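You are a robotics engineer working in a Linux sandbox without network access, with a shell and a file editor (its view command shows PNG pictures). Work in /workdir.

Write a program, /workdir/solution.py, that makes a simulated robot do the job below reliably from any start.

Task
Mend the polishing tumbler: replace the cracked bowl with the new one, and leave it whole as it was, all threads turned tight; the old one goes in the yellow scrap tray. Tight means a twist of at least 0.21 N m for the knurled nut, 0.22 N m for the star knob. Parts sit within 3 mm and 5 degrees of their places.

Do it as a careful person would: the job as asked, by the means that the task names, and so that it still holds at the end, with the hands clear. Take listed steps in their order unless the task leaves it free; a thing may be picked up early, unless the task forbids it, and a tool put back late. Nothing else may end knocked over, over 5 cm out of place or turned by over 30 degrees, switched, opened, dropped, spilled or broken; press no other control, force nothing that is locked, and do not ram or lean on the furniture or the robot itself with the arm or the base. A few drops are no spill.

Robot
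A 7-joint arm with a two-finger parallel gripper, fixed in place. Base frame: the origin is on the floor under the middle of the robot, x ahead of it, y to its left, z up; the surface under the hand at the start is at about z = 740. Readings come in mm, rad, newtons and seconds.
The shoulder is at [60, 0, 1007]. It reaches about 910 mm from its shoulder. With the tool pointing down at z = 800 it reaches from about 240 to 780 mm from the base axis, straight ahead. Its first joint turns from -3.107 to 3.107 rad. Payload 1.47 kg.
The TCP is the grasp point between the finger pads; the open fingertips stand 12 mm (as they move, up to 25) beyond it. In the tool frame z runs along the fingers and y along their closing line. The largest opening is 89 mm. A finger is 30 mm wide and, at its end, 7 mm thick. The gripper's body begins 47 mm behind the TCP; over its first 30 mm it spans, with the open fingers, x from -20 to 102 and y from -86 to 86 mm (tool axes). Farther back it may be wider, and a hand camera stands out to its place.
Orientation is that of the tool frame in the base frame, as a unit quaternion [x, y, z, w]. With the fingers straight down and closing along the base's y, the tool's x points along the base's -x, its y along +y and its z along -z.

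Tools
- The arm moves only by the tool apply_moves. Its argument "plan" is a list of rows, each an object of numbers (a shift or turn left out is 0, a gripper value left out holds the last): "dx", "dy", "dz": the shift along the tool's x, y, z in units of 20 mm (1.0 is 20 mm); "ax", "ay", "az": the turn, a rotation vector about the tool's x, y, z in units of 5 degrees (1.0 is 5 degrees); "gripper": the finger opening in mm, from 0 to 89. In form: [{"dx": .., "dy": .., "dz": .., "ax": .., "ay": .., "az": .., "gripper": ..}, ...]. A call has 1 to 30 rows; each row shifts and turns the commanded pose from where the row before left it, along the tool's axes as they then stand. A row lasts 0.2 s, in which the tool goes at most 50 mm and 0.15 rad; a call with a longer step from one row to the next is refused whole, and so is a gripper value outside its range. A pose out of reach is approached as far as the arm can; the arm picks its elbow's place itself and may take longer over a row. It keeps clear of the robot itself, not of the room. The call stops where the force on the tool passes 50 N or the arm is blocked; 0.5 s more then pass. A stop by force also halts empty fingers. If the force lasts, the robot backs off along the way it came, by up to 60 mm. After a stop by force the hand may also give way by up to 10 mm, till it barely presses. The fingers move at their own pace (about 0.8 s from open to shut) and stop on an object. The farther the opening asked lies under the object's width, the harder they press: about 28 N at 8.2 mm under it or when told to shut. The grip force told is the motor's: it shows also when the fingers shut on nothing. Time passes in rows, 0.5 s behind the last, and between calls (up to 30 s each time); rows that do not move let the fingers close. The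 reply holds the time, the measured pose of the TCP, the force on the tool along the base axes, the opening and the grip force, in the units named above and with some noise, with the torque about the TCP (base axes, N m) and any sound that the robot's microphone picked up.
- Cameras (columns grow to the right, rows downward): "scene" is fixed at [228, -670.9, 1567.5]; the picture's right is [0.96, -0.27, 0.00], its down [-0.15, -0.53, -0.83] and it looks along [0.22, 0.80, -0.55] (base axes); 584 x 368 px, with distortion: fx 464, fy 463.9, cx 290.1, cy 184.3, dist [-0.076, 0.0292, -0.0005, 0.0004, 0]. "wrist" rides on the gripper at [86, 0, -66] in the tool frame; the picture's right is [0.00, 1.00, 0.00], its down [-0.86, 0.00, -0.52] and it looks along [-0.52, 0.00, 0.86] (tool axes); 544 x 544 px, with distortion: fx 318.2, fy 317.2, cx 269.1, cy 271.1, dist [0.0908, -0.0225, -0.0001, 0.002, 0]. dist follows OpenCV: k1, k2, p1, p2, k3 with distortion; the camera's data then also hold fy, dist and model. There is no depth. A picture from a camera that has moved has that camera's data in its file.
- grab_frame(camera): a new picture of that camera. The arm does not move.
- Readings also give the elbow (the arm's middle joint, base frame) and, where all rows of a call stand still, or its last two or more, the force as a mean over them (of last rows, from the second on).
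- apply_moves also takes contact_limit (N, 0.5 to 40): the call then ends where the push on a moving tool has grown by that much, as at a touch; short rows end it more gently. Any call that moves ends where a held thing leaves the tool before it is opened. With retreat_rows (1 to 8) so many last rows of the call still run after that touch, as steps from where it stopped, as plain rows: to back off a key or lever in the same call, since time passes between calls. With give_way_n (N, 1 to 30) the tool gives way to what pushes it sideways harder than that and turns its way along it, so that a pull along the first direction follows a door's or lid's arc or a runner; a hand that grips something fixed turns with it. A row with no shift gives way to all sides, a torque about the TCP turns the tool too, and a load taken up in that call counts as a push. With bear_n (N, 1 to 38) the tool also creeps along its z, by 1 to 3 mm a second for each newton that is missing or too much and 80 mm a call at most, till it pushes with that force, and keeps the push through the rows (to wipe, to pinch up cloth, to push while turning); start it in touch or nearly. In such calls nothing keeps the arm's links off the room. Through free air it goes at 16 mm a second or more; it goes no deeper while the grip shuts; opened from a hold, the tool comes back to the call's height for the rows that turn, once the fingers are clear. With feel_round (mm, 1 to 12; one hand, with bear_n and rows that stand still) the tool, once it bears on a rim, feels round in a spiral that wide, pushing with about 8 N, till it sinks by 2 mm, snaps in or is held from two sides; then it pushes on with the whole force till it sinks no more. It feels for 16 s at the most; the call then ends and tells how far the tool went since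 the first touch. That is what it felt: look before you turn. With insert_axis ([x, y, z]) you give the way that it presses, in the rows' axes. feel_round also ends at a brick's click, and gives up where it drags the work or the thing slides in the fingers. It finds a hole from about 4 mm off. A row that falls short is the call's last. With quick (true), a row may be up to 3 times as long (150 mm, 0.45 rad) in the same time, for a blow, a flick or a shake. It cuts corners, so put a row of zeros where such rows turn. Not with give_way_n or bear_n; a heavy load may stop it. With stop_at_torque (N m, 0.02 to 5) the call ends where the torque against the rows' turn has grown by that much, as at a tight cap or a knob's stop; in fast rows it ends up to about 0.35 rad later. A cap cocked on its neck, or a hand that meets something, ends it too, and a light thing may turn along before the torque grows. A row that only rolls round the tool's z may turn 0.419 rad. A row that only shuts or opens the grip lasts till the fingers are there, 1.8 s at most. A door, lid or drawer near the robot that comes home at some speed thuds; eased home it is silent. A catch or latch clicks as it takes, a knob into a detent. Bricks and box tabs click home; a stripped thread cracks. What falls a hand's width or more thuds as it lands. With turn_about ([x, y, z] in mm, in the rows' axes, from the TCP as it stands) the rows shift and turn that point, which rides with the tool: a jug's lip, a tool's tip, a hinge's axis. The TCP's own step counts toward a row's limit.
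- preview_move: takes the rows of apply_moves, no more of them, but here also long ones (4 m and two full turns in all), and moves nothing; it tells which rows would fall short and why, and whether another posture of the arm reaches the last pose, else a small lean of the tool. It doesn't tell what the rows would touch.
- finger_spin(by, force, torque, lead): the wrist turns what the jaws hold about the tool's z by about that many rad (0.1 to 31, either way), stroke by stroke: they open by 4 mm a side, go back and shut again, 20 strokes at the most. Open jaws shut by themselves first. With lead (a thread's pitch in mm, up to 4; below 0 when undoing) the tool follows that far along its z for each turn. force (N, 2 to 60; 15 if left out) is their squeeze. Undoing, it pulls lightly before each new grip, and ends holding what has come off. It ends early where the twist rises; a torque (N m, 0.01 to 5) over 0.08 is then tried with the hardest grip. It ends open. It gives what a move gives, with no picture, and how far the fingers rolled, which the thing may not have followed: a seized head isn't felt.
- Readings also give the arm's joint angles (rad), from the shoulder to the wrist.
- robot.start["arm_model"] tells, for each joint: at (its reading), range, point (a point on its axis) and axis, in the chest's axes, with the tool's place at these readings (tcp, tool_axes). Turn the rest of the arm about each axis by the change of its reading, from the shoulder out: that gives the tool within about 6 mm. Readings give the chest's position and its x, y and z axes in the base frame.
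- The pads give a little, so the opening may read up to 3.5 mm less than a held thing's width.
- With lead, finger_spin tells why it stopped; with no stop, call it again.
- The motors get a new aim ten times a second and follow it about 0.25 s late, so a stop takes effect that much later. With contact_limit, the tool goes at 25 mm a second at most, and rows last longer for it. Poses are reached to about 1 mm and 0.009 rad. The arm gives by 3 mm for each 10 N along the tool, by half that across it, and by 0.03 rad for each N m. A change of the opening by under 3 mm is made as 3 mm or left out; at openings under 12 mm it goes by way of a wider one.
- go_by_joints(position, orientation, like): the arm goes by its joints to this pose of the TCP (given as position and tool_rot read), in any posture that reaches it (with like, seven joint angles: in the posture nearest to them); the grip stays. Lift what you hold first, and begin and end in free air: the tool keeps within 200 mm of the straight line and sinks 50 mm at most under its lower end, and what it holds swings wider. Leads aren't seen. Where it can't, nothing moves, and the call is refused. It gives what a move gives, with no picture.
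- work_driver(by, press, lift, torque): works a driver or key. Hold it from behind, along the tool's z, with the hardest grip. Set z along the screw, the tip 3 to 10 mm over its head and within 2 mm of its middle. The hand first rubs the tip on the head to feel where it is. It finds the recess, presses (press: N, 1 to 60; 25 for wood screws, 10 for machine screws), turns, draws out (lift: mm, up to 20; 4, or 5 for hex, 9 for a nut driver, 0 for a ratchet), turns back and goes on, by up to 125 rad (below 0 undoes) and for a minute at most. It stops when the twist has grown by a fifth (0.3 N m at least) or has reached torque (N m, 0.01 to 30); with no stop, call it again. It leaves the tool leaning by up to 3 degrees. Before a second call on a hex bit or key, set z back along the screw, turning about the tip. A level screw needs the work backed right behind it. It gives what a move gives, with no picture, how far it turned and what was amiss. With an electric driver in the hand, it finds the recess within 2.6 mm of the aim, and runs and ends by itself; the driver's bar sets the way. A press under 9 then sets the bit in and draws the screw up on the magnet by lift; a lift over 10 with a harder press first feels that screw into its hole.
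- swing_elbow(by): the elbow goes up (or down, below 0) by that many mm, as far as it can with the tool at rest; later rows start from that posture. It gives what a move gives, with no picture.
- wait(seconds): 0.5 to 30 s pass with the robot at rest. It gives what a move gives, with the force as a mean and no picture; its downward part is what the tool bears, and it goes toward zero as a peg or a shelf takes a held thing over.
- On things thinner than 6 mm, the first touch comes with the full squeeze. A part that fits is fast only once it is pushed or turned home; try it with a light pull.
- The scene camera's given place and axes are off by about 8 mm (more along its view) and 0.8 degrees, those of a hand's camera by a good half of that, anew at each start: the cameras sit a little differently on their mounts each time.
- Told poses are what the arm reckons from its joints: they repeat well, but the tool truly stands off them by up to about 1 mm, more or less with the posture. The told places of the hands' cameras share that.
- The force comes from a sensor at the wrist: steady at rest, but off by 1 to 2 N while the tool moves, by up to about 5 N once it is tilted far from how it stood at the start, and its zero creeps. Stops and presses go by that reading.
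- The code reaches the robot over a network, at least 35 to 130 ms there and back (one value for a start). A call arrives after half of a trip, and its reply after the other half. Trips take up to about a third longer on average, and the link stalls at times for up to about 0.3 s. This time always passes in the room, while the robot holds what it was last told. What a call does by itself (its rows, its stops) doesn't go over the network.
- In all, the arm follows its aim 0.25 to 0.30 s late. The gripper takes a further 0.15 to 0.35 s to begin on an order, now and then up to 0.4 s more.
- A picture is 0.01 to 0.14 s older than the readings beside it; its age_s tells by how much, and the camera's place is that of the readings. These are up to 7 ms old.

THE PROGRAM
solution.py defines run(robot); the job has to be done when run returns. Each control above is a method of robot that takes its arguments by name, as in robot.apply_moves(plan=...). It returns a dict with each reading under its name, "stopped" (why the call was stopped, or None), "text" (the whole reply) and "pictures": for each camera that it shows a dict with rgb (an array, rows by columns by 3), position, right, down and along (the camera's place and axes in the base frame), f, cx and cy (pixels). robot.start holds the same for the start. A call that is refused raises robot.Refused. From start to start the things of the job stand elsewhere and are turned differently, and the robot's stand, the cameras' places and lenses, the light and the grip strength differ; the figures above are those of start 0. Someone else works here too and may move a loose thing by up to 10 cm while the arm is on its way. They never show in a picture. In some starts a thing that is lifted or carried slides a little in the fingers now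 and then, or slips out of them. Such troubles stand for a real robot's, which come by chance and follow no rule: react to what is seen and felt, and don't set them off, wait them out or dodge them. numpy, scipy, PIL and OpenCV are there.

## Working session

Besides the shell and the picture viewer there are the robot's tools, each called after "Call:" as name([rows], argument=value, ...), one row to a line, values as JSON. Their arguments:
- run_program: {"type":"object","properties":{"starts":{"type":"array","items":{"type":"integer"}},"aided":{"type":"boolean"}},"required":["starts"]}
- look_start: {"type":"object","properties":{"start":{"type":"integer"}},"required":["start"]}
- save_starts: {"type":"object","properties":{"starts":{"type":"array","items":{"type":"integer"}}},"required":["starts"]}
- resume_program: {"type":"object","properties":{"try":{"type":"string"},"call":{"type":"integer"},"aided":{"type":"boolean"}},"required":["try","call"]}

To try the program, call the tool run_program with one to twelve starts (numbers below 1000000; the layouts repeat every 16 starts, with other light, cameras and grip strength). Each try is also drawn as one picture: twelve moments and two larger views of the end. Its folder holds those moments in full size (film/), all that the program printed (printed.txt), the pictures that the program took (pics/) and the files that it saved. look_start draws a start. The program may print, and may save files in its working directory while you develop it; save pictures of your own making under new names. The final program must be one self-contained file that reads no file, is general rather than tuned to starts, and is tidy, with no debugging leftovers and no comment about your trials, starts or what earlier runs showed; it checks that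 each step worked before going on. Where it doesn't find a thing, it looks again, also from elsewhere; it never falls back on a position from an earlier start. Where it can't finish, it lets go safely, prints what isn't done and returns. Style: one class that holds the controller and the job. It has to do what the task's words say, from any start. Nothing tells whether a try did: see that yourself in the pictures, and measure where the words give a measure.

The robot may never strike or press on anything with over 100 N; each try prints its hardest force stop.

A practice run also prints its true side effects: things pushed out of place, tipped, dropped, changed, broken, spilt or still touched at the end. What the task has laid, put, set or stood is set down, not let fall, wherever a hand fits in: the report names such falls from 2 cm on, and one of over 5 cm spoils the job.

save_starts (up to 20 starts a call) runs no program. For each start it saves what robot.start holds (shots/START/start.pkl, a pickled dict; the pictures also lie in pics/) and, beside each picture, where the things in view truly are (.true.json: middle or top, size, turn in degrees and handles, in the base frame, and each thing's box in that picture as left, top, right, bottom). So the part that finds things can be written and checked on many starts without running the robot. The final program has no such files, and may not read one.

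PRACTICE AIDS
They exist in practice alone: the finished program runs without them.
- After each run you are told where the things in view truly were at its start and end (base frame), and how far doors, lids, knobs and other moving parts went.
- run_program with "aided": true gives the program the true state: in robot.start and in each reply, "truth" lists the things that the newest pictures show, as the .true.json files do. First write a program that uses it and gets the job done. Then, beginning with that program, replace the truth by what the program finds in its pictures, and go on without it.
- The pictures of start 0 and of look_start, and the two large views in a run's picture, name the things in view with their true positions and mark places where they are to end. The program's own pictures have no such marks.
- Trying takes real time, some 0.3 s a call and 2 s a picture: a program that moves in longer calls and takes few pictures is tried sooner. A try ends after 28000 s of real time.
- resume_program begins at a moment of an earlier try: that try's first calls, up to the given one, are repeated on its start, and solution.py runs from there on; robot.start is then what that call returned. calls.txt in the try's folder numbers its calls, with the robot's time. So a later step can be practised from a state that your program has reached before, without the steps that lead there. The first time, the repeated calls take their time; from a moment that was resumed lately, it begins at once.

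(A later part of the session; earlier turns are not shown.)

```bash
cd /workdir/dev; wc -l core.py; sed -n 1,330p core.py
```

```text
1340 core.py
"""Replaces the cracked bowl of a polishing tumbler.

Knob, fibre washer, lid, nut, steel washer and cushion come off the stud and are
laid aside, the cracked bowl goes in the scrap tray, the new one goes on, and the
parts go back in reverse order, with nut and knob turned tight.

Lengths are in mm and angles in rad. The hand's attitude is a roll (0: camera on
the side away from the robot) and a tilt about the fingers' closing line.
LookupError means that a part is not where it should be and has to be fetched
anew; RuntimeError means that the job cannot go on.
"""
from contextlib import suppress
from itertools import product
from types import SimpleNamespace

import cv2
import numpy as np
from scipy import ndimage
from scipy.optimize import least_squares
from scipy.spatial.transform import Rotation

UP = np.array([0.0, 0.0, 1.0])
SHOULDER = np.array([60.0, 0.0, 1007.0])
ARM_SPAN = 643.0            # shoulder to wrist, a little short of full stretch
WRIST_BACK = 247.0          # wrist behind the TCP ...
WRIST_ASIDE = 76.0          # ... and beside the tool's axis
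PALM_BACK = 46.0
PAD = 24.0                  # from the TCP to where the fingertips pinch
FINGER_HALF = 15.0
GIVE = 0.3                  # mm of giving way for each newton from the side
PLAIN_POSTURE = (0.1, 0.0, 1.2, 0.0, 1.6, 0.0)   # joints 2 to 7
ROLL_LIMIT = 2.2
PITCH = 1.0
STROKE_RISE = PITCH * ROLL_LIMIT / np.pi
TIGHT = 0.34                # N m

# Heights are those over a bench at BENCH; a touch ties the arm's readings to them.
BENCH = 740.0
TRAY_FLOOR = BENCH + 4
REST_TOP = BENCH + 13
STUD_TOP = BENCH + 206
PLATE_RADIUS = 50.0         # of the plate that the bowl stands on
BOSS = 22.0                 # radius of the lid's handle
CRUISE = STUD_TOP + 50      # TCP height at which small parts clear the tumbler
BOWL_CRUISE = STUD_TOP + 88
HOVER = 80.0                # over a place on the bench; below this the hand feels its way
RIM_GRIP = 73.0             # a bowl is held by its wall, this far from its axis
TROUGH_GRIP = 48.0          # in a bowl, the fingertips fit up to this far from its axis
TROUGH_RANGE = 730.0        # from the shoulder to the farthest bowl that the hand gets into

# The parts from the top down. seat: foot's height in the tumbler; hold: TCP over the foot;
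# width: between the pads; shut: the opening asked for in a grip; short: let go this far over
# its seat; thread: length that is screwed; floor: height at which a small part lies on or in it;
# rim, bore: (radius, height) of visible circles; face: ring (radii, height) with the colour
# tint (log red/green, log blue/green, tolerance) and shade (log brightness), against the bench.
PARTS = dict(
    knob=dict(name='star knob', seat=191, height=20, hold=26.5, width=37.5, thread=6.2,
              rim=(17.5, 20), bore=(3.3, 20), face=(5, 13, 20), tint=(0, .03, .08), shade=(-1.7, -.45)),
    fibre=dict(name='fibre washer', seat=185, height=6, hold=25.6, width=27.5,
               rim=(14, 6), bore=(4, 6), face=(6, 12, 6), tint=(.72, -.1, .32), shade=(-1.5, 0)),
    lid=dict(name='lid', seat=149, height=36, hold=38, width=42.5, floor=11,
             rim=(78.05, 9), bore=(3.7, 36), face=(40, 72, 11), tint=(.03, -.07, .1), shade=(-.2, .6)),
    nut=dict(name='knurled nut', seat=144, height=16, hold=26.5, width=27.2, thread=6.5,
             rim=(13.5, 16), bore=(4.2, 16), face=(6, 11, 16), tint=(.23, -.78, .34), shade=(-1.7, .5)),
    steel=dict(name='steel washer', seat=139, height=5, hold=25.6, width=28.9,
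               rim=(14.5, 5), bore=(5.2, 5), face=(7, 13, 5), tint=(0, .04, .08), shade=(-.6, .7)),
    cushion=dict(name='rubber cushion', seat=131, height=8, hold=26.5, width=35.7, shut=30, short=6,
                 rim=(18, 8), bore=(4.6, 8), face=(7, 16, 8), tint=(0, .03, .08), shade=(-1.9, -.55)),
    old=dict(name='cracked bowl', seat=85, height=70, hold=76, width=5.1, floor=5, bowl=True,
             rim=(75.5, 70), bore=(4.6, 46), face=(20, 66, 70), tint=(-.13, .1, .13), shade=(-1.4, 0)),
    new=dict(name='new bowl', seat=85, height=70, hold=76, width=5.1, floor=5, bowl=True,
             rim=(75.5, 70), bore=(4.6, 46), face=(20, 66, 70), tint=(-.55, .5, .45), shade=(-1.5, 0)))
TRAY = dict(size=(200, 200), z=BENCH + 24, tint=(.17, -.9, .37), shade=(-1.0, .3))
REST = dict(size=(140, 44), z=BENCH + 6, tint=(.27, -.3, .2), shade=(-1.1, -.1))
REST_SLOTS = (-48, 0, 48)
LID_TILTS = (0.0, 0.09, 0.17, 0.26, 0.35)
PICK_TILTS = np.radians((0, 10, 20, 28, 35, 42))
FALLEN_TILTS = np.radians((0, 10, 20, 28, 35, 42, -10, -20, -28))
FALLEN_SHIFTS = np.linspace(-10, 10, 9)
TOPPLE_TILTS = np.radians((60, -30))
TOPPLE_ROLLS = (-1.5, -1.2, 0.0, 1.2, 1.5)      # these keep the leaning hand off the wrist's dead point
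TROUGH_TILT = 0.3
FELL_SHORT = 'the arm fell short'
LOST_HOLD = 'left the tool'

CELL = 3.0                  # of the bench's map, which is centred on the shoulder
MAP_HALF = 330
LEVELS = BENCH + np.array([14, 24, 38, 76, 87, 120, 160, 212, 265])
STAND = ((75, 24), (72, 38), (67, 76), (PLATE_RADIUS + 1, 87))      # the tumbler's base: radius up to a height


class TumblerMender:
    """Holds the arm's controller, the vision, the map of the bench and the job."""

    def __init__(self, robot):
        self.robot = robot
        self.reading = robot.start
        self.datum = 0.0
        self.idle_force = np.zeros(3)
        self.mount = np.zeros(6)
        self.bench_colour = None
        self.axis = self.tray = self.rest = self.held = None
        self.parts = {key: SimpleNamespace(**{**dict(
            key=key, thread=0, shut=0, short=-4, bowl=False, big=spec['rim'][0] > 40, on_stud=key != 'new',
            done=False, at=None, offset=None, fallen=False, stranded=False, heading=None, inside=None, turn=0.0,
            decoys=[], tried=[]), **spec}) for key, spec in PARTS.items()}
        for part in self.parts.values():
            part.seat += BENCH
        ticks = np.arange(-MAP_HALF, MAP_HALF + 1) * CELL
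        self.cells = np.stack(np.meshgrid(ticks, ticks, indexing='ij'), -1) + SHOULDER[:2]
        self.votes = np.zeros(self.cells.shape[:2])
        self.bare = self.outside = None
        self.take_aim()

    # ------------------------------------------------------------------ geometry

    @staticmethod
    def bearing(point):
        return np.arctan2(point[..., 1] - SHOULDER[1], point[..., 0] - SHOULDER[0])

    @staticmethod
    def yaw(angle):
        return Rotation.from_rotvec(np.multiply.outer(angle, UP)).as_matrix()

    def attitude(self, point, roll, tilt):
        """The tool's axes, as columns, for one TCP position or many."""
        lean = np.diag([1.0, -1.0, -1.0]) @ Rotation.from_rotvec([0, tilt, 0]).as_matrix()
        return self.yaw(self.bearing(point) - roll) @ lean

    def stance(self):
        """Roll and tilt of the commanded pose."""
        heading = np.arctan2(self.frame[0, 1], -self.frame[1, 1])
        roll = (self.bearing(self.point) - heading + np.pi) % (2 * np.pi) - np.pi
        tilt = np.arcsin(self.frame[2, 0])
        return roll, tilt if abs(tilt) > 0.03 else 0.0

    def tcp_for(self, foot, offset, roll):
        """Where the TCP stands when a part, held with this offset, has its foot there."""
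        point = foot
        for _ in range(5):
            point = foot - self.yaw(self.bearing(point) - roll) @ offset
        return point

    def wrist(self, point, roll, tilt):
        along = self.attitude(point, roll, tilt)[..., 2]
        flange = point - WRIST_BACK * along
        inward = SHOULDER - flange
        inward -= along * np.sum(inward * along, -1, keepdims=True)
        return flange + WRIST_ASIDE * inward / np.linalg.norm(inward, axis=-1, keepdims=True)

    def spare_reach(self, point, roll, tilt):
        return ARM_SPAN - np.linalg.norm(self.wrist(point, roll, tilt) - SHOULDER, axis=-1)

    def within_reach(self, point, roll, tilt):
        """The point, drawn toward the robot as far as it has to be."""
        point = np.array(point, float)
        outward = self.yaw(self.bearing(point))[..., 0]
        for _ in range(6):
            point += outward * np.minimum(0.0, self.spare_reach(point, roll, tilt))[..., None]
        return point

    @staticmethod
    def fingertip(gap):
        """How far the fingertips stand beyond the TCP."""
        return np.sqrt(55 ** 2 - (gap / 2 - 8.9) ** 2) - 30.04

    # ----------------------------------------------------------------------- arm

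    def pose(self):
        return (np.array(self.reading['position']) - self.datum * UP,
                Rotation.from_quat(self.reading['tool_rot']).as_matrix())

    def take_aim(self):
        self.point, self.frame = self.pose()

    def rows(self, point, frame=None):
        """The rows that take the commanded pose straight to the given one."""
        frame = self.frame if frame is None else frame
        shift, turn = point - self.point, Rotation.from_matrix(self.frame.T @ frame).as_rotvec()
        count = int(max(np.linalg.norm(shift) / 42, np.linalg.norm(turn) / 0.14)) + 1
        rows = []
        for share in np.arange(count) / count:
            axes = self.frame @ Rotation.from_rotvec(share * turn).as_matrix()
            step = np.append(axes.T @ shift / 20, np.degrees(turn) / 5) / count
            rows.append(dict(zip(('dx', 'dy', 'dz', 'ax', 'ay', 'az'), step.tolist())))
        self.point, self.frame = point, frame
        return rows

    def rows_to(self, point, roll, tilt, step=40.0):
        start, (roll0, tilt0) = self.point, self.stance()
        point = np.array(point, float)
        swing = abs(self.bearing(point) - roll - self.bearing(start) + roll0) + abs(tilt - tilt0)
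        count = int(max(np.linalg.norm(point - start) / step, swing / 0.12)) + 1
        rows = []
        for share in np.arange(1, count + 1) / count:
            way = (roll0 + share * (roll - roll0), tilt0 + share * (tilt - tilt0))
            via = self.within_reach(start + share * (point - start), *way)
            rows += self.rows(via, self.attitude(via, *way))
        return rows

    def rows_up(self, rise):
        return self.rows(self.point + rise * UP)

    def rows_roll(self, angle, pace=0.4):
        count = max(int(np.ceil(abs(angle) / pace - 1e-6)), 1)
        self.frame = self.frame @ self.yaw(angle)
        return [dict(az=float(np.degrees(angle / count) / 5)) for _ in range(count)]

    def send(self, rows, **limits):
        """Runs the rows; tells why they were stopped, or None."""
        for first in range(0, len(rows), 30):
            self.reading = self.robot.apply_moves(plan=rows[first:first + 30], **limits)
            if self.reading['stopped']:
                break
        stopped = self.reading['stopped']
        if not stopped and np.linalg.norm(self.pose()[0] - self.point) > 12:
            stopped = FELL_SHORT
        if stopped:
            self.take_aim()
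        return stopped

    def move(self, rows):
        """A move that nothing should stop."""
        stopped = self.send(rows)
        self.check_hold()
        if stopped:
            kind = LookupError if stopped == FELL_SHORT or LOST_HOLD in stopped else RuntimeError
            raise kind('a move was stopped: ' + stopped)

    def feel(self, z, force=3.0):
        """Goes straight up or down to a height, gently; tells whether it touched something."""
        line, frame = self.point[:2], self.frame
        stopped = self.send(self.rows_up(z - self.point[2]), contact_limit=force)
        self.check_hold()
        if stopped:
            self.point, self.frame = np.append(line, self.point[2]), frame
        return bool(stopped)

    def grip(self, opening):
        self.send([dict(gripper=float(opening))])

    def anchor(self, point, roll, tilt, like=None):
        """Goes to a pose by the joints, which also ties the commanded pose down exactly."""
        point = np.array(point, float)
        frame = self.attitude(point, roll, tilt)
        self.reading = self.robot.go_by_joints(
            position=list(point + self.datum * UP), like=like or self.reading['joint angles'],
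            orientation=list(Rotation.from_matrix(frame).as_quat()))
        self.point, self.frame = point, frame
        if self.reading['stopped']:
            self.take_aim()
        self.check_hold()
        if self.reading['stopped']:
            raise RuntimeError('a move was stopped: ' + self.reading['stopped'])

    def lookout(self, bearing):
        return np.append(SHOULDER[:2] + 490 * self.yaw(bearing)[:2, 0], BENCH + 490)

    def unwind(self):
        """Where shoulder or wrist has wound up, lifts the hand clear and takes the plain posture again."""
        joints, bearing, (roll, tilt) = self.reading['joint angles'], float(self.bearing(self.point)), self.stance()
        if max(abs(joints[2]), abs(joints[4])) < 1.4:
            return
        high = self.lookout(bearing) - 30 * UP
        self.send(self.rows_to([*self.point[:2], BENCH + 360], roll, tilt) + self.rows_to(high, 0.0, tilt))
        if self.point[2] > BOWL_CRUISE + 50:
            with suppress(self.robot.Refused):
                self.anchor(high, 0.0, tilt, like=[bearing, *PLAIN_POSTURE])

    def settle(self, point, roll, tilt):
        """Goes exactly to a pose in free air, and zeroes the force there."""
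        self.move(self.rows_to(point, roll, tilt))
        with suppress(self.robot.Refused):
            self.anchor(self.point, roll, tilt)
        self.idle_force = np.array(self.reading['ft_force'])

    def force(self):
        return np.array(self.reading['ft_force']) - self.idle_force

    def give_way(self):
        """The level shift that eases the force from the side."""
        return np.clip(GIVE * self.force(), -2, 2) * [1, 1, 0]

    def travel(self, point, roll, tilt=0.0):
        """Up, across above everything on the bench, and down to the point."""
        level = max(BOWL_CRUISE if self.held and self.held.bowl else CRUISE, point[2])
        rows = []
        if self.point[2] < level - 1:
            rows += self.rows_to([*self.point[:2], level], *self.stance()) + [{}]
        if not self.held and not self.stance()[1] and abs(roll - self.stance()[0]) > 1:
            rows += self.rows_roll(roll - self.stance()[0])
        rows += self.rows_to([*point[:2], level], roll, tilt)
        if point[2] < level:
            rows += [{}] + self.rows_to(point, roll, tilt)
        self.move(rows)

    def holds(self, part):
        """Whether the fingers' gap is the part's; a fallen one may be held by its faces, a nut or knob anyhow."""
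        gap = self.reading['finger_gap']
        if part.fallen and part.thread:
            return part.height - 3.0 < gap < part.width + 5.5
        return any(-3.0 < gap - size < 2.5 for size in ((part.width, part.height) if part.fallen else (part.width,)))

    def check_hold(self):
        part = self.held
        if part and (LOST_HOLD in (self.reading['stopped'] or '') or not self.holds(part)):
            self.held, part.at = None, self.pose()[0] * [1, 1, 0] + BENCH * UP
            raise LookupError(f'the {part.name} slipped from the fingers')

    # -------------------------------------------------------------------- camera

    def look(self):
        picture = self.robot.grab_frame(camera='wrist')['pictures']['wrist']
        left, _, right = np.linalg.svd(np.array([picture[k] for k in ('right', 'down', 'along')]).T)
        rgb = np.asarray(picture['rgb'], np.float32)
        return SimpleNamespace(
            place=np.array(picture['position'], float), axes=left @ right, rgb=rgb,
            log=np.log(cv2.GaussianBlur(rgb, (0, 0), 0.7) + 12),
            lens=np.array([[picture['f'], 0, picture['cx']],
                           [0, picture.get('fy', picture['f']), picture['cy']], [0, 0, 1]]),
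            dist=np.array(picture.get('dist', np.zeros(5)), float))

    def camera(self, view, mount=None):
        """The camera's place and axes, corrected for how it sits on its mount."""
        mount = self.mount if mount is None else mount
        return (view.place + view.axes @ mount[:3],
                view.axes @ Rotation.from_rotvec(mount[3:]).as_matrix())

    def project(self, view, points):
        place, axes = self.camera(view)
```

```bash
cd /workdir/dev; sed -n 330,680p core.py
```

```text
        place, axes = self.camera(view)
        local = (points - place) @ axes
        x, y = (np.clip(local[..., k] / np.maximum(local[..., 2], 1e-3), -1.3, 1.3) for k in (0, 1))
        k1, k2, p1, p2, k3 = view.dist
        rr = x * x + y * y
        gain = 1 + rr * (k1 + rr * (k2 + rr * k3))
        flat = np.stack([x * gain + 2 * p1 * x * y + p2 * (rr + 2 * x * x),
                         y * gain + 2 * p2 * x * y + p1 * (rr + 2 * y * y)], -1)
        return (flat * view.lens.diagonal()[:2] + view.lens[:2, 2]).astype(np.float32)

    def sample(self, view, image, points):
        """The image's values at a 2-D array of points in space; NaN outside the picture."""
        return cv2.remap(image, self.project(view, points), None, cv2.INTER_LINEAR,
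                         borderMode=cv2.BORDER_CONSTANT, borderValue=(np.nan,) * 3)

    def plane(self, view, grid, z):
        """Log colours of the picture on a level grid."""
        return self.sample(view, view.log, np.dstack([grid, np.full(grid.shape[:2], z)]))

    def meet(self, view, rays, z, mount=None):
        place, axes = self.camera(view, mount)
        rays = rays @ axes.T
        return place[:2] + rays[:, :2] * ((z - place[2]) / rays[:, 2:])

    def pixel_size(self, view, point):
        place, axes = self.camera(view)
        return max((point - place) @ axes[:, 2], 50.0) / view.lens[0, 0]

    # -------------------------------------------------------------------- vision

    def tones(self, colours):
        """Shade and the two tints of log colours, against the bench."""
        red, green, blue = np.moveaxis(colours - self.bench_colour, -1, 0)
        return (red + green + blue) / 3, red - green, blue - green

    def matches(self, colours, tint, shade):
        level, red, blue = self.tones(colours)
        return (np.hypot(red - tint[0], blue - tint[1]) < tint[2]) & (shade[0] < level) & (level < shade[1])

    def matches_part(self, colours, part):
        """A part takes on some of the colour of a bowl that it lies in."""
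        cast = 0.17 * np.array(part.inside.tint) if part.inside else 0.0
        return self.matches(colours, np.add(part.tint, cast), part.shade)

    @staticmethod
    def ring_mean(image, inner, outer, weight=None):
        reach = int(outer + 2)
        u, v = np.mgrid[-reach:reach + 1, -reach:reach + 1]
        kernel = np.clip(np.minimum(np.hypot(u, v) - inner, outer - np.hypot(u, v)) + 1, 0, 1)
        kernel = kernel / kernel.sum() * (weight(2 * np.arctan2(v, u)) if weight else 1)
        return cv2.filter2D(image.astype(np.float32), -1, kernel.astype(np.float32),
                            borderType=cv2.BORDER_CONSTANT)

    def ring_score(self, colours, radius):
        """For each cell, how well edges follow a circle of that many cells round it (to 1)."""
        du, dv = (np.nan_to_num(d) for d in np.gradient(colours, axis=(0, 1)))
        uu, uv, vv = (du * du).sum(2), (du * dv).sum(2), (dv * dv).sum(2)
        norm = uu + vv + 0.02 ** 2
        return (self.ring_mean((uu - vv) / norm, radius, radius, np.cos)
                + self.ring_mean(2 * uv / norm, radius, radius, np.sin))

    @staticmethod
    def grid(centre, half, step):
        ticks = np.arange(-int(half / step), int(half / step) + 1) * step
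        return np.stack(np.meshgrid(ticks, ticks, indexing='ij'), -1) + centre[:2]

    def outline(self, view, centre, radius, slack, count=48):
        """Viewing rays through the strongest edge near a level circle, all the way round."""
        step = self.pixel_size(view, centre) / 3
        radii = radius + np.arange(-int(slack / step) - 7, int(slack / step) + 8) * step
        spokes = self.yaw(np.linspace(0, 2 * np.pi, count, endpoint=False))[..., 0]
        colours = self.sample(view, view.rgb, centre + radii[None, :, None] * spokes[:, None])
        edge = np.linalg.norm(ndimage.gaussian_filter1d(colours, 2.0, axis=1, order=1), axis=2)
        seen = np.isfinite(edge).all(1)
        peak = np.nan_to_num(edge[:, 6:-6]).argmax(1) + 6
        before, top, after = (edge[np.arange(count), peak + k] for k in (-1, 0, 1))
        good = seen & (top > before) & (top > after) & (top > 0.5)
        if not good.any():
            return np.zeros((0, 3))
        found = radii[peak] + step / 2 * (before - after) / np.minimum(before - 2 * top + after, -1e-9)
        pixels = self.project(view, (centre + found[:, None] * spokes)[good])
        flat = cv2.undistortPoints(pixels[:, None].astype(float), view.lens, view.dist)[:, 0]
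        return np.column_stack([flat, np.ones(len(flat))])

    def refine(self, view, foot, circles):
        """Fits concentric level circles, each (radius, height), to the edges near them."""
        slack = 2.0 * self.pixel_size(view, foot)
        edges = [(radius, self.meet(view, self.outline(view, foot + rise * UP, radius, slack), foot[2] + rise))
                 for radius, rise in circles]
        if sum(len(points) for _, points in edges) < 10:
            return foot

        def misfit(centre):
            return np.concatenate([np.linalg.norm(points - centre, axis=1) - radius for radius, points in edges])
        return np.append(least_squares(misfit, foot[:2], loss='cauchy', f_scale=slack / 4).x, foot[2])

    def circle(self, view, centre, radius, reach):
        """The best level circle of that radius near a place, and its score."""
        step = max(0.6 * self.pixel_size(view, centre), radius / 80)
        grid = self.grid(centre, radius + reach + 3 * step, step)
        score = self.ring_score(self.plane(view, grid, centre[2]), radius / step)
        score[np.linalg.norm(grid - centre[:2], axis=2) > reach] = -1
        best = np.unravel_index(score.argmax(), score.shape)
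        return self.refine(view, np.append(grid[best], centre[2]), [(radius, 0)]), score[best]

    def possible(self, view, part, places, centre, reach):
        """Which places are within reach of a centre, in sight, by the bare bench and not another part's."""
        free = np.linalg.norm(places - centre[:2], axis=-1) <= reach
        if self.bare is not None and centre[2] <= REST_TOP:
            hidden = self.hidden_by(view, self.axis, *((76, BENCH + 158) if self.mounted() else (64, BENCH + 55)))
            free &= self.read((self.distances(self.bare) < 40) & ~hidden & ~self.outside, places) > 0.5
        for decoy in part.decoys:
            free &= np.linalg.norm(places - decoy[:2], axis=-1) > 15
        for other in self.parts.values():
            loose = other is not part and not other.on_stud and not other.stranded and other.at is not None
            if loose and centre[2] <= REST_TOP:
                within = other.big and centre[2] >= other.at[2] + other.floor
                free &= np.linalg.norm(places - other.at[:2], axis=-1) > (BOSS if within else other.rim[0])
        return free

    def spot(self, view, part, foot, reach):
        """Looks for a level part within reach of a place: its foot and a score, or None."""
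        step = max(0.7 * self.pixel_size(view, foot), part.rim[0] / 60, reach / 400)
        grid = self.grid(foot, part.rim[0] + reach + 4 * step, step)
        colours = self.plane(view, grid, foot[2] + part.face[2])
        span = part.face[0] / step, part.face[1] / step
        seen = self.ring_mean(np.isfinite(colours[..., 0]), *span)
        face = self.ring_mean(self.matches_part(colours, part), *span) / np.maximum(seen, 0.5)
        circles = [part.bore] if part.key == 'knob' else [part.rim] if part.big else [part.rim, part.bore]
        if part.bowl:
            circles.append((part.rim[0] - part.width, part.height))
        rings = np.mean([self.ring_score(self.plane(view, grid, foot[2] + rise), radius / step)
                         for radius, rise in circles], 0)
        score = np.where(self.possible(view, part, grid, foot, reach) & (face > 0.5), rings * face, 0)
        best = np.unravel_index(score.argmax(), score.shape)
        if score[best] < (0.2 if part.big else 0.42):
            return None
        return SimpleNamespace(foot=self.refine(view, np.append(grid[best], foot[2]), circles), score=score[best])

    def patch(self, view, part, foot, reach):
        """Looks for a patch of a part's colour and size; a long one is the part on its side, with a heading."""
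        grid = self.grid(foot, reach + 2 * part.rim[0], max(0.7 * self.pixel_size(view, foot), reach / 400))
        colours = self.plane(view, grid, foot[2] + part.height)
        mask = ndimage.binary_closing(self.matches_part(colours, part), iterations=2)
        labels, count = ndimage.label(ndimage.binary_opening(mask, iterations=2))
        finds = []
        for label in range(1, count + 1):
            blob = labels == label
            middle, (spread, ways) = grid[blob].mean(0), np.linalg.eigh(np.cov(grid[blob].T))
            short, long = np.sqrt(14 * spread)
            error = abs(long / (2 * part.rim[0]) - 1)
            if error > 0.25 or short < 0.7 * part.height or not self.possible(view, part, middle[None], foot, reach):
                continue
            around = ndimage.binary_dilation(blob, iterations=4) & ~ndimage.binary_dilation(blob)
            if np.linalg.norm(np.median(colours[blob], 0) - np.median(colours[around], 0)) > 0.17:
                heading = np.arctan2(ways[1, 0], ways[0, 0]) if short < 0.78 * long else None
                finds.append(SimpleNamespace(foot=np.append(middle, foot[2]), score=0.85 - error, heading=heading))
        return max(finds, key=lambda find: find.score, default=None)

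    def spot_best(self, views, part, foot, reach, any_lie=False):
        """The foot of a part, from the view that shows it best, or None."""
        finders = (self.spot, self.patch) if any_lie and not part.big else (self.spot,)
        finds = list(filter(None, (finder(view, part, foot, reach) for finder, view in product(finders, views))))
        return max(finds, key=lambda find: find.score).foot if finds else None

    def boxes(self, view, kind, grid):
        """Rectangles of a colour on a grid, each with how far its size is from the right one."""
        step = grid[1, 0, 0] - grid[0, 0, 0]
        mask = self.matches(self.plane(view, grid, kind['z']), kind['tint'], kind['shade'])
        passes = int(round(6 / step))
        labels, count = ndimage.label(ndimage.binary_opening(
            ndimage.binary_closing(mask, iterations=passes), iterations=passes))
        for label in range(1, count + 1):
            corners = cv2.boxPoints(cv2.minAreaRect(grid[labels == label].astype(np.float32))).astype(float)
            short, long = sorted((corners[1] - corners[0], corners[2] - corners[1]), key=np.linalg.norm)
            error = np.abs(np.linalg.norm([long, short], axis=1) + step - kind['size']).sum()
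            if error < 25:
                yield SimpleNamespace(centre=corners.mean(0), along=long / np.linalg.norm(long),
                                      size=kind['size'], error=error)

    def find_box(self, views, kind):
        """The tray or the rest, as the view from most nearly above shows it, or None."""
        finds = [(box.error + 0.1 * np.linalg.norm(box.centre - view.place[:2]), box, view)
                 for view in views for box in self.boxes(view, kind, self.cells)]
        if not finds:
            return None
        _, box, view = min(finds, key=lambda find: find[0])
        return next(self.boxes(view, kind, self.grid(box.centre, 160, 1.0)), box)

    # ----------------------------------------------------------------------- map

    def from_disc(self, centre, radius):
        """For each cell, the distance from a disc (below 0 inside it)."""
        return np.hypot(*np.moveaxis(self.cells - centre[:2], 2, 0)) - radius

    def from_box(self, box):
        local = (self.cells - box.centre) @ np.array([box.along, [-box.along[1], box.along[0]]]).T
        beyond = np.abs(local) - np.array(box.size) / 2
        return np.linalg.norm(np.maximum(beyond, 0), axis=2) + np.minimum(beyond.max(2), 0)

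    def hidden_by(self, view, centre, radius, top):
        """The bench cells that an upright cylinder hides from a view."""
        place = self.camera(view)[0]
        sight = (place[:2] - self.cells) * (top - BENCH) / (place[2] - BENCH)
        share = np.clip(np.sum((centre[:2] - self.cells) * sight, 2) / (np.sum(sight * sight, 2) + 1e-9), 0, 1)
        return np.linalg.norm(self.cells + share[..., None] * sight - centre[:2], axis=2) < radius

    def map_bench(self, views):
        """Marks where the bench is bare (or bears a known thing), and the air in front of it."""
        standing = [(self.axis, 78, STUD_TOP - 45), (self.axis, BOSS, STUD_TOP + 5)] + [
            (part.at, part.rim[0], part.at[2] + part.height)
            for part in self.parts.values() if not part.on_stud and not part.fallen]
        known = np.min([self.from_disc(centre, radius) for centre, radius, _ in standing]
                       + [self.from_box(box) for box in (self.tray, self.rest) if box], 0) < 10
        beside = (self.distances(known) < 20) & ~known
        votes = np.zeros(known.shape)
        for view in views:
            colours = self.plane(view, self.cells, BENCH)
            pixels = self.project(view, np.dstack([self.cells, np.full(known.shape, BENCH)])) / len(view.rgb)
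            past_fingers = pixels[..., 1] < np.where(np.abs(pixels[..., 0] - 0.5) < 0.16, 0.85, 0.57)
            seen = ndimage.binary_erosion(np.isfinite(colours[..., 0]), iterations=6) & past_fingers & ~known
            for centre, radius, top in standing:
                seen &= ~self.hidden_by(view, centre, radius + 8, top)
            level, red, blue = self.tones(ndimage.gaussian_filter(colours, (0.7, 0.7, 0)))
            even = (np.hypot(*np.gradient(level)) < 0.03) & (-0.5 < level) & (level < 0.3)
            plain = seen & (np.hypot(red, blue) < 0.06) & (even | beside & (-0.6 < level) & (level < 0))
            labels = ndimage.label(ndimage.binary_opening(plain))[0]
            touching = np.bincount(labels[beside], minlength=labels.max() + 1) > 15
            votes += np.where(touching[labels] & (labels > 0), 1, -1) * seen
        self.votes = np.where(self.votes == 0, votes, self.votes)
        bare = ndimage.binary_closing((self.votes > 0) | known, iterations=2)
        self.bare = bare if self.bare is None else self.bare | bare
        sector = np.round(np.degrees(self.bearing(self.cells)) * 2).astype(int) + 360
        distance = np.linalg.norm(self.cells - SHOULDER[:2], axis=2)
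        nearest = np.full(721, np.inf)
        np.minimum.at(nearest, sector[self.bare], distance[self.bare])
        self.outside = ~self.bare & (distance < ndimage.maximum_filter1d(nearest, 3)[sector])

    def distances(self, mask):
        return CELL * cv2.distanceTransform((~mask).astype(np.uint8), cv2.DIST_L2, cv2.DIST_MASK_PRECISE)

    def clearances(self, but, floor):
        """For each level, the distance from all that rises to it and over a floor, but for one part.

        Strange things count as slopes. Where a part is to be laid, the places kept for lid and bowls
        count as taken, and the tumbler as whole.
        """
        laying, tray = self.held or but.on_stud, self.from_box(self.tray)
        stand = [*STAND, (BOSS if self.parts['lid'].on_stud else 10, 212)]
        if laying or self.mounted():
            stand.append((80, 160))
        things = [(self.from_disc(self.axis, radius), BENCH + height) for radius, height in stand]
        things += [(tray, TRAY_FLOOR), (np.abs(tray + 2) - 3.5, TRAY['z'])]
        if self.rest:
            things.append((self.from_box(self.rest), REST_TOP))
        for part in self.parts.values():
            entered = part is but.inside and not laying
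            kept = part.big and laying and not (part.done and but.fallen)
            if part is not but and not entered and part.at is not None and (kept or not part.on_stud):
                shape = [(part.rim[0], 2 * part.rim[0] if part.fallen else part.height)]
                if part.key == 'lid':
                    shape = [(part.rim[0], part.floor), (BOSS, part.height)]
                things += [(self.from_disc(part.at, radius), part.at[2] + height) for radius, height in shape]
        strange = ~self.bare & ~self.outside
        edge = self.distances(strange) - self.distances(~strange)
        return [np.float32(np.min([edge + max(level - BENCH - 30, 0) / 1.8]
                                  + [apart for apart, top in things if top > max(below, floor)], 0))
                for below, level in zip([BENCH, *LEVELS], LEVELS)]

    def read(self, field, points):
        """A map's values at some points."""
        index = np.float32((points[..., 1::-1] - SHOULDER[1::-1]) / CELL + MAP_HALF)
        return cv2.remap(np.asarray(field, np.float32), index.reshape(len(index), -1, 2), None, cv2.INTER_LINEAR,
                         borderMode=cv2.BORDER_REPLICATE).reshape(index.shape[:-1])

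    def hand_room(self, fields, point, roll, tilt, opening):
        """How far the fingers, and how far hand, camera and forearm keep from things, for each TCP position."""
        half, axes = opening / 2, self.attitude(point, roll, tilt)
        fingers = [(x, half + y, z) for x in (-15, 0, 15) for y, z in ((0, 24), (7, 24), (12, 4))]
        body = [(-18, half + 28, -12), (18, half + 28, -12), (-25, half + 45, -47), (25, half + 45, -47),
                (0, half + 52, -47), (60, 30, -47), (105, 25, -47), (-40, 45, -80), (-58, 20, -75), (-58, 20, -130)]
        fingers, body = (point[:, None] + np.vstack([shape, np.multiply(shape, [1, -1, 1])]) @ axes.transpose(0, 2, 1)
                         for shape in (fingers, body))
        wrist, flange = self.wrist(point, roll, tilt), point - WRIST_BACK * axes[..., 2]
        arm = np.stack([(point + flange) / 2, flange, wrist]
                       + [wrist + share * (SHOULDER + 150 * UP - wrist) for share in (0.1, 0.2)], 1)

        def room(points):
            beside = np.array([self.read(field, points) for field in fields])
            above = np.float32(points[..., 2] - LEVELS[:, None, None])
            apart = np.hypot(np.maximum(beside, 0), np.maximum(above, 0))
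            return np.where(apart > 0, apart, np.maximum(beside, above)).min((0, 2))
        girth = 50 + 60 * abs(tilt)     # the wrist's housing dips as the hand leans
        from_base = np.linalg.norm(flange[:, :2] - SHOULDER[:2], axis=1) - 230
        return np.array([room(fingers), np.min([room(body), room(arm) - girth, from_base], 0)])

    def choose(self, part, feet, grasps, rolls=np.linspace(-2.1, 2.1, 29), merit=0.0, sweep=(), brush=0.0):
        """The place, among some, and the hand's stance that leave the most room for a part there.

        The fingers alone may go into things, by as much as brush.
        """
        feet, best, rise = np.atleast_2d(feet), None, 170 if part.key == 'lid' else 20
        fields = self.clearances(part, feet[0, 2])
        for (offset, tilt), roll in product(grasps, rolls):
            point = self.tcp_for(feet, offset, roll)
            stances = [(point, lean) for lean in (tilt, *sweep)]
            if tilt and part is self.held and not part.big:
                stances.append((feet + part.hold * UP, 0.0))
            reach = np.min([self.spare_reach(at + up * UP, roll, lean) for at, lean in stances for up in (0, rise)], 0)
            fingers, body = np.min([self.hand_room(fields, at, roll, lean, self.opening(part))
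                                    for at, lean in stances], 0)
            room = np.minimum(fingers, body)
            score = (merit + np.minimum(room, 20) + 2 * np.minimum(room, 9) + 0.3 * np.minimum(reach, 10)
                     - 45 * abs(tilt) - abs(roll))
            score[(reach < 0) | (np.minimum(fingers + brush, body) < 1)] = -np.inf
            k = score.argmax()
            if np.isfinite(score[k]) and (best is None or score[k] > best.score):
                best = SimpleNamespace(score=score[k], foot=feet[k].copy(), point=point[k], room=room[k],
                                       roll=roll, tilt=tilt, offset=offset)
        return best

    def choose_berth(self, part, grasps, sweep=()):
        """Where to lay a part aside: a washer on the rest if it can be, else far from the bench's edge."""
        if self.rest and part.height < 10 and not part.fallen:
            feet = np.array([[*(self.rest.centre + slot * self.rest.along), REST_TOP] for slot in REST_SLOTS])
            feet = feet[self.read(self.clearances(part, REST_TOP)[0], feet) > part.rim[0] + 6]
            berth = len(feet) and self.choose(part, feet, grasps)
            if berth:
                return berth
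        inland = self.distances(self.outside)
        room = np.minimum(self.clearances(part, BENCH)[0] - part.rim[0], inland - min(part.rim[0] + 15, 45))
        away = np.linalg.norm(self.cells - self.axis, axis=2)
        merit = 1.5 * np.minimum(room, 22) + 0.2 * np.minimum(inland, 90 if part.big else 170) - 0.06 * away
        distance = np.linalg.norm(self.cells - SHOULDER[:2], axis=2)
        merit -= 60 * (distance > TROUGH_RANGE) * part.bowl
        usable = (room > 3) & (distance < 790)
        sparse = np.s_[::2, ::2] if part.big else np.s_[::4, ::4]
        places, merit = self.cells[sparse][usable[sparse]], merit[sparse][usable[sparse]]
        feet = np.column_stack([places, np.full(len(places), BENCH)])
        rolls = TOPPLE_ROLLS if len(sweep) else np.linspace(-2.1, 2.1, 15)
        berth = len(feet) and self.choose(part, feet, grasps, rolls, merit, sweep)
        if not berth:
            raise RuntimeError(f'there is no room for the {part.name}')
        return berth

    # -------------------------------------------------------------------- survey

    def overview(self, bearings):
        views = []
        if not self.held:
            self.grip(89)
```

```bash
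cd /workdir/dev; sed -n 680,1010p core.py
```

```text
            self.grip(89)
        for angle in np.radians(bearings):
            self.travel(self.lookout(angle), 0.0, 0.45)
            views.append(self.look())
        return views

    def look_round(self, place):
        return self.overview(np.degrees(self.bearing(place)) + np.array([22, 0, -22]))

    def look_down(self, place):
        """The view from straight above a place, with the hand empty."""
        point = np.append(place[:2] - 63 * self.yaw(self.bearing(place))[:2, 0], CRUISE + 20)
        self.travel(self.within_reach(point, 0.0, 0.3), 0.0, 0.3)
        self.grip(89)
        return self.look()

    def survey(self):
        """Finds tumbler, tray, rest and new bowl, calibrates the camera and maps the bench."""
        lid, new = self.parts['lid'], self.parts['new']
        self.send(self.rows_up(np.clip(BENCH + 400 - self.point[2], 0, 150)), contact_limit=15)
        self.anchor(self.lookout(np.radians(64)), 0.0, 0.45, like=[1.0, *PLAIN_POSTURE])
        views = []
        for bearings in ((64, 38, 12), (-15, -45), (50, 85)):
            views += self.overview(bearings)
            upper = np.concatenate([view.log[:len(view.log) // 2:4, ::4].reshape(-1, 3) for view in views])
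            grey = upper[np.ptp(upper, axis=1) < 0.2]
            self.bench_colour = np.median(grey[grey.mean(1) > np.percentile(grey.mean(1), 50)], axis=0)
            self.tray = self.find_box(views, TRAY)
            if not self.tray:
                continue
            border = np.abs(self.from_box(self.tray) - 35) < 10
            near = np.concatenate([self.plane(view, self.cells, BENCH)[border] for view in views])
            shade = near.mean(1)
            self.bench_colour = np.median(near[np.abs(shade - np.nanpercentile(shade, 75)) < 0.3], axis=0)
            tumbler = self.spot_best(views, lid, np.append(self.tray.centre, lid.seat), 500)
            new.at = self.spot_best(views, new, np.append(self.tray.centre, BENCH), 700)
            if tumbler is not None and new.at is not None:
                break
        else:
            raise RuntimeError('the tumbler, the new bowl and the tray were not all found')
        self.axis = tumbler[:2]
        self.calibrate()
        self.tray, self.rest = self.find_box(views, TRAY) or self.tray, self.find_box(views, REST)
        closer = self.spot_best(views, new, new.at, 40)
        new.at = new.at if closer is None else closer
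        self.map_bench(views)

    def calibrate(self):
        """Fits the camera's mount and the stud's axis to the lid's rim, seen from all round."""
        lid, knob = self.parts['lid'], self.parts['knob']
        radius, height = lid.rim[0], lid.seat + lid.rim[1]
        views, rims = [], []
        for inward, rise, roll in ((70, 60, 0), (0, 9, -2.2), (0, 9, -0.75), (0, 9, 0.75), (40, -5, 1.5), (0, 9, 2.2)):
            place = self.axis - inward * self.yaw(self.bearing(self.axis))[:2, 0]
            self.travel(np.append(place, CRUISE + rise), roll)
            view = self.look()
            centre, score = max((self.circle(view, np.append(self.axis, height + error), radius, 35)
                                 for error in range(-16, 17, 4)), key=lambda found: found[1])
            if score > 0.45:
                views.append(view)
                rims.append(self.outline(view, centre, radius, 2.5, 90))
        if len(views) < 5:
            raise LookupError('the tumbler is not where it was')

        def misfit(x):
            mount = np.append(x[:3], x[3:6] / 100)
            return np.concatenate([x[:6] * np.repeat([0.01, 0.05], 3)] + [
                np.linalg.norm(self.meet(view, rays, height, mount) - x[6:], axis=1) - radius
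                for view, rays in zip(views, rims)])
        fit = least_squares(misfit, np.append(np.zeros(6), self.axis), loss='soft_l1', f_scale=0.5)
        fit = least_squares(misfit, fit.x, loss='cauchy', f_scale=0.2)
        if np.median(np.abs(fit.fun)) > 0.4:
            raise LookupError('the views of the tumbler disagree')
        self.mount, self.axis = np.append(fit.x[:3], fit.x[3:6] / 100), fit.x[6:]
        error = self.touch_top(knob, np.append(self.axis, knob.seat))
        self.datum += error
        self.point = self.point - error * UP

    def touch_top(self, part, foot):
        """Feels how far the top of a small part, beside its collar, stands over its proper height."""
        top = foot[2] + part.height + self.fingertip(21)
        clear = top + max(20, 2 * part.rim[0] + 6 - part.height)
        self.move(self.rows_to([*foot[:2], clear], self.stance()[0], 0.0) + [dict(gripper=21.0)])
        touched = self.feel(top - 12)
        error = self.point[2] - top + 0.3
        self.send(self.rows_up(clear + 5 - self.point[2]))
        if not touched:
            raise LookupError(f'the {part.name} was not felt')
        return error

    # ------------------------------------------------------------------ handling

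    @staticmethod
    def opening(part):
        return part.width + (27 if part.bowl else 18 if part.key == 'lid' else 7 if part.inside else 12)

    @staticmethod
    def grasps(part, tilts, shifts=(0.0,)):
        """The ways to hold a part: its foot from the TCP, along the hand's level axes, and the tilt.

        A leaning finger keeps its lower corner off the floor, and takes a low part near that corner.
        """
        ways = []
        for tilt, aside, shift in product(tilts, (RIM_GRIP, -RIM_GRIP) if part.bowl else (0.0,), shifts):
            sine, cosine = np.sin(abs(tilt)), np.cos(tilt)
            dip = 0.0 if part.on_stud and not part.big else FINGER_HALF * sine
            back = 12 * sine if part.bowl else max(dip - part.height / 4, 0) * cosine / max(sine, 0.01)
            from_corner = FINGER_HALF * cosine - back + shift
            if not shift or from_corner > 3 and from_corner * sine < part.height / 2 * cosine:
                ahead = np.copysign(1, tilt) * (PAD * sine - back + shift)
                ways.append((np.array([ahead, aside, PAD * (1 - cosine) - dip - part.hold]), tilt))
        return ways

    def present_grasp(self):
        return [(self.held.offset, self.stance()[1])]

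    def mounted(self):
        """The parts on the stud, from the top down."""
        return [part for part in self.parts.values() if part.on_stud]

    @staticmethod
    def stud_roll(part, offset, tilt):
        """The roll for a part without a thread over the stud; a bowl's is such that the hand is on the near side."""
        return np.sign(offset[1]) * (np.pi / 2 if tilt < 0.2 else 0.9) if part.bowl else 0.0

    def hand_to_bench(self):
        """The measured TCP and the hand's level axes."""
        point, frame = self.pose()
        return point, self.yaw(np.arctan2(frame[0, 1], -frame[1, 1]))

    def follow_stud(self, view):
        """Keeps the axis up to date from the stud's tip."""
        tip, score = self.circle(view, np.append(self.axis, STUD_TOP), 2.0, 2.5)
        if score > 0.5 and not self.parts['knob'].on_stud:
            self.axis = tip[:2]

    def find_tumbler(self, view):
        """Checks by the rim of lid, bowl or plate that the tumbler stands where it did."""
        top = next((part for part in self.mounted() if part.big), None)
        if top:
            foot = self.spot_best([view], top, np.append(self.axis, top.seat), 120)
        else:
            foot, score = self.circle(view, np.append(self.axis, self.parts['new'].seat), PLATE_RADIUS, 120)
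            foot = foot if score > 0.45 else None
        if foot is None:
            return False
        if np.linalg.norm(foot[:2] - self.axis) < 3:
            return True
        self.axis = foot[:2]
        return False

    def seated(self, view, part):
        """Whether the view shows a part in its place on the stud."""
        found = self.spot(view, part, np.append(self.axis, part.seat), 5)
        return bool(found) and (part.big or found.score > 0.5)

    def bowl_was_moved(self, view):
        """Keeps the place of the waiting new bowl up to date, and tells whether it has changed."""
        new = self.parts['new']
        found = None if new.on_stud or new is self.held else self.spot(view, new, new.at, 130)
        moved = found is not None and np.linalg.norm(found.foot - new.at) > 10
        if moved:
            new.at = found.foot
        return moved

    def over_stud(self, roll, z=CRUISE):
        """Brings the hand over the stud, and gives the view from there."""
        for attempt in range(4):
            self.travel(np.append(self.axis, z if attempt != 1 else z + 80), roll)
            view = self.look()
            if self.find_tumbler(view) and attempt != 1:
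                self.follow_stud(view)
                return view
        raise RuntimeError('the tumbler was lost from sight')

    def carry(self, point, roll, tilt):
        """Takes the held part to a point; a small one goes no higher than it takes to clear things."""
        if self.held.big or abs(tilt) > 0.4:
            self.travel(point, roll, tilt)
            return
        start, goal = np.array([*self.point[:2], *self.stance()]), np.array([*point[:2], roll, tilt])
        way = np.linspace(start, goal, int(max(np.hypot(*(goal - start)[:2]) / 22, abs(goal - start)[2] / 0.22)) + 2)
        fields, levels = self.clearances(self.held, BENCH), np.arange(CRUISE, BENCH + HOVER + 25, -5)
        lowest = []
        for x, y, *stance in way:
            column = self.within_reach([(x, y, z) for z in levels], *stance)
            room = self.hand_room(fields, column, *stance, self.held.width).min(0)
            lowest.append(levels[max(np.cumprod(room > 18).sum() - 1, 0)])
        lowest = ndimage.maximum_filter1d(lowest, 3)
        lowest = np.minimum(np.maximum.accumulate(lowest), np.maximum.accumulate(lowest[::-1])[::-1])
        rows = []
        for (x, y, *stance), z in zip(way, lowest):
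            rows += self.rows_to([x, y, z], *stance)
        self.move(rows + self.rows_to(point, roll, tilt))

    def close_on(self, part, offset):
        self.grip(part.shut)
        if part.shut and part.fallen and not self.holds(part):
            self.grip(0)
        if not self.holds(part):
            self.grip(self.opening(part))
            raise LookupError(f'the {part.name} was missed')
        self.held, part.offset = part, offset

    def let_go(self, part):
        self.held = None
        self.send([dict(gripper=part.width + 1), dict(gripper=float(self.opening(part)))])

    def slide(self, z, slack, spare=0.0):
        """Slides the held part along the stud to within slack of a height, easing it past the threads.

        A stop that stays after three tries may lie farther off by spare.
        """
        way, line = np.sign(z - self.point[2]), self.point
        for attempt in range(9):
            if not self.feel(z, 5.0) or way * (z - self.point[2]) < slack + spare * (attempt > 2):
                return True
            ease = self.give_way()
            if np.linalg.norm(ease) > 0.25:
                line = place = self.point + 0.7 * ease / np.linalg.norm(ease)
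            else:
                place = line + (0.8 + 0.1 * attempt) * self.yaw(2.4 * attempt)[:, 0]
            self.move(self.rows_up(-2 * way) + self.rows(np.append(place[:2], self.point[2])))
        return False

    def unscrew(self, part):
        """Turns the held nut or knob, stroke by stroke, till a light pull finds it free."""
        self.held = None
        rows = self.rows_roll(-0.4, 0.1) + self.rows_roll(0.4 - 2 * ROLL_LIMIT)
        for _ in range(16):
            self.move(rows + self.rows_up(4.2) + [{}])
            if not self.holds(part):
                raise LookupError(f'the {part.name} was missed')
            back = self.point + self.give_way() + (STROKE_RISE - 4.2) * UP
            if self.force()[2] > -2.0:
                self.held = part
                if not self.feel(self.point[2] + 7, 5.0):
                    return
                self.held = None
            rows = (self.rows(back) + [dict(gripper=self.opening(part))] + self.rows_roll(2 * ROLL_LIMIT)
                    + [dict(gripper=0.0)] + self.rows_roll(-2 * ROLL_LIMIT))
        raise RuntimeError(f'the {part.name} does not come off')

    def take_off(self, part):
        """Takes the topmost part off the stud; the hand leans where the stud would meet its palm."""
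        self.grip(self.opening(part))
        depth = STUD_TOP - part.seat - part.hold + PAD
        tilt = 0.0 if part.bowl or depth < PALM_BACK + PAD else np.arccos((PALM_BACK + PAD) / depth)
        offset = self.grasps(part, [tilt])[0][0]
        if part.key in ('lid', 'new'):
            berth = self.choose_berth(part, self.grasps(part, PICK_TILTS if part.bowl else LID_TILTS))
            offset, tilt = berth.offset, berth.tilt
        roll = ROLL_LIMIT if part.thread else self.stud_roll(part, offset, tilt)
        self.over_stud(roll)
        point = self.tcp_for(np.append(self.axis, part.seat), offset, roll)
        self.settle([*point[:2], CRUISE - 8], roll, tilt)
        if self.feel(point[2], 4.0) and self.point[2] > point[2] + 1.5:
            raise LookupError(f'the hand was stopped on its way to the {part.name}')
        self.close_on(part, offset)
        self.move(self.rows(self.point + self.give_way()))
        if part.thread:
            self.unscrew(part)
        if not self.slide(STUD_TOP - offset[2] + 8, 4):
            raise RuntimeError(f'the {part.name} is stuck on the stud')
        part.on_stud = False

    def out_of_reach(self, part, why):
        """Marks a part as one to fetch when the stud has been stripped; gives the error to raise."""
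        part.stranded, part.tried, part.decoys = bool(self.mounted()), [], []
        return LookupError(f'the {part.name} {why}')

    def look_for(self, part, last):
        """Roughly where a lost part lies: on the tumbler, near its last place, on the lid, in a bowl, anywhere."""
        holders = [] if part.big else [other for other in self.parts.values() if other.big]
        places = [(np.append(self.axis, other.seat + other.floor), 65, other) for other in holders if other.on_stud][:1]
        places += [(last, 150, None)]
        places += [(other.at + other.floor * UP, 65, other) for other in holders if not other.on_stud]
        if part.inside:
            places.sort(key=lambda place: place[2] is not part.inside)
        for centre, reach, holder in places:
            part.inside = holder if holder and holder.bowl else None
            foot = self.spot_best([self.look_down(centre)], part, centre, reach, any_lie=True)
            if foot is not None:
                return foot
        part.inside = None
        return self.spot_best(self.look_round(self.axis), part, last, 600, any_lie=True)

    def search(self, part):
        """Finds a lost part, on the stud or elsewhere, and how it lies."""
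        last = np.append(self.axis if part.on_stud else part.at[:2], BENCH)
        self.grip(self.opening(part))
        view = self.look_down(self.axis)
        self.find_tumbler(view)
        part.on_stud = self.seated(view, part)
        if part.on_stud:
            return
        part.at, part.fallen = last, not part.big
        foot = self.look_for(part, last)
        if foot is None:
            raise self.out_of_reach(part, 'cannot be found')
        if part.inside and part.inside.on_stud:
            raise self.out_of_reach(part, 'lies in the bowl')
        foot[2] = max([foot[2]] + [z for box, z in ((self.tray, TRAY_FLOOR), (self.rest, REST_TOP))
                                   if box and self.read(self.from_box(box), foot[None]) < 0])
        view = self.look_down(foot)
        found = self.spot(view, part, foot, 25)
        patch = None if part.big else self.patch(view, part, foot, 25)
        if patch and (part.thread or not found):
            found = patch
        if not found:
            part.decoys.append(foot)
            raise LookupError(f'what looked like the {part.name} is something else')
        part.at, part.heading = found.foot, getattr(found, 'heading', None)
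        bowl = part.inside and self.spot(view, part.inside, part.inside.at, 30)
        if bowl:
            part.inside.at = bowl.foot
        self.map_bench([view])

    def trough_roll(self, part):
        """The roll at which the hand points from the axis of a bowl to the part that lies in it."""
        spoke = part.at - part.inside.at
        return (self.bearing(part.at) - np.arctan2(spoke[1], spoke[0]) + np.pi) % (2 * np.pi) - np.pi

    def choose_grasp(self, part):
        """A grasp on a loose part, unlike those that failed; one on its side is taken by its rim if it can be."""
        if part.inside:
            offset, tilt = self.grasps(part, [TROUGH_TILT])[0]
            spoke = np.linalg.norm((part.at - part.inside.at)[:2])
            offset[0] = max(offset[0], spoke + PAD * np.sin(tilt) - TROUGH_GRIP)
            roll = self.trough_roll(part)
            grasp = abs(roll) < ROLL_LIMIT and self.choose(part, part.at, [(offset, tilt)], [roll], brush=13)
```

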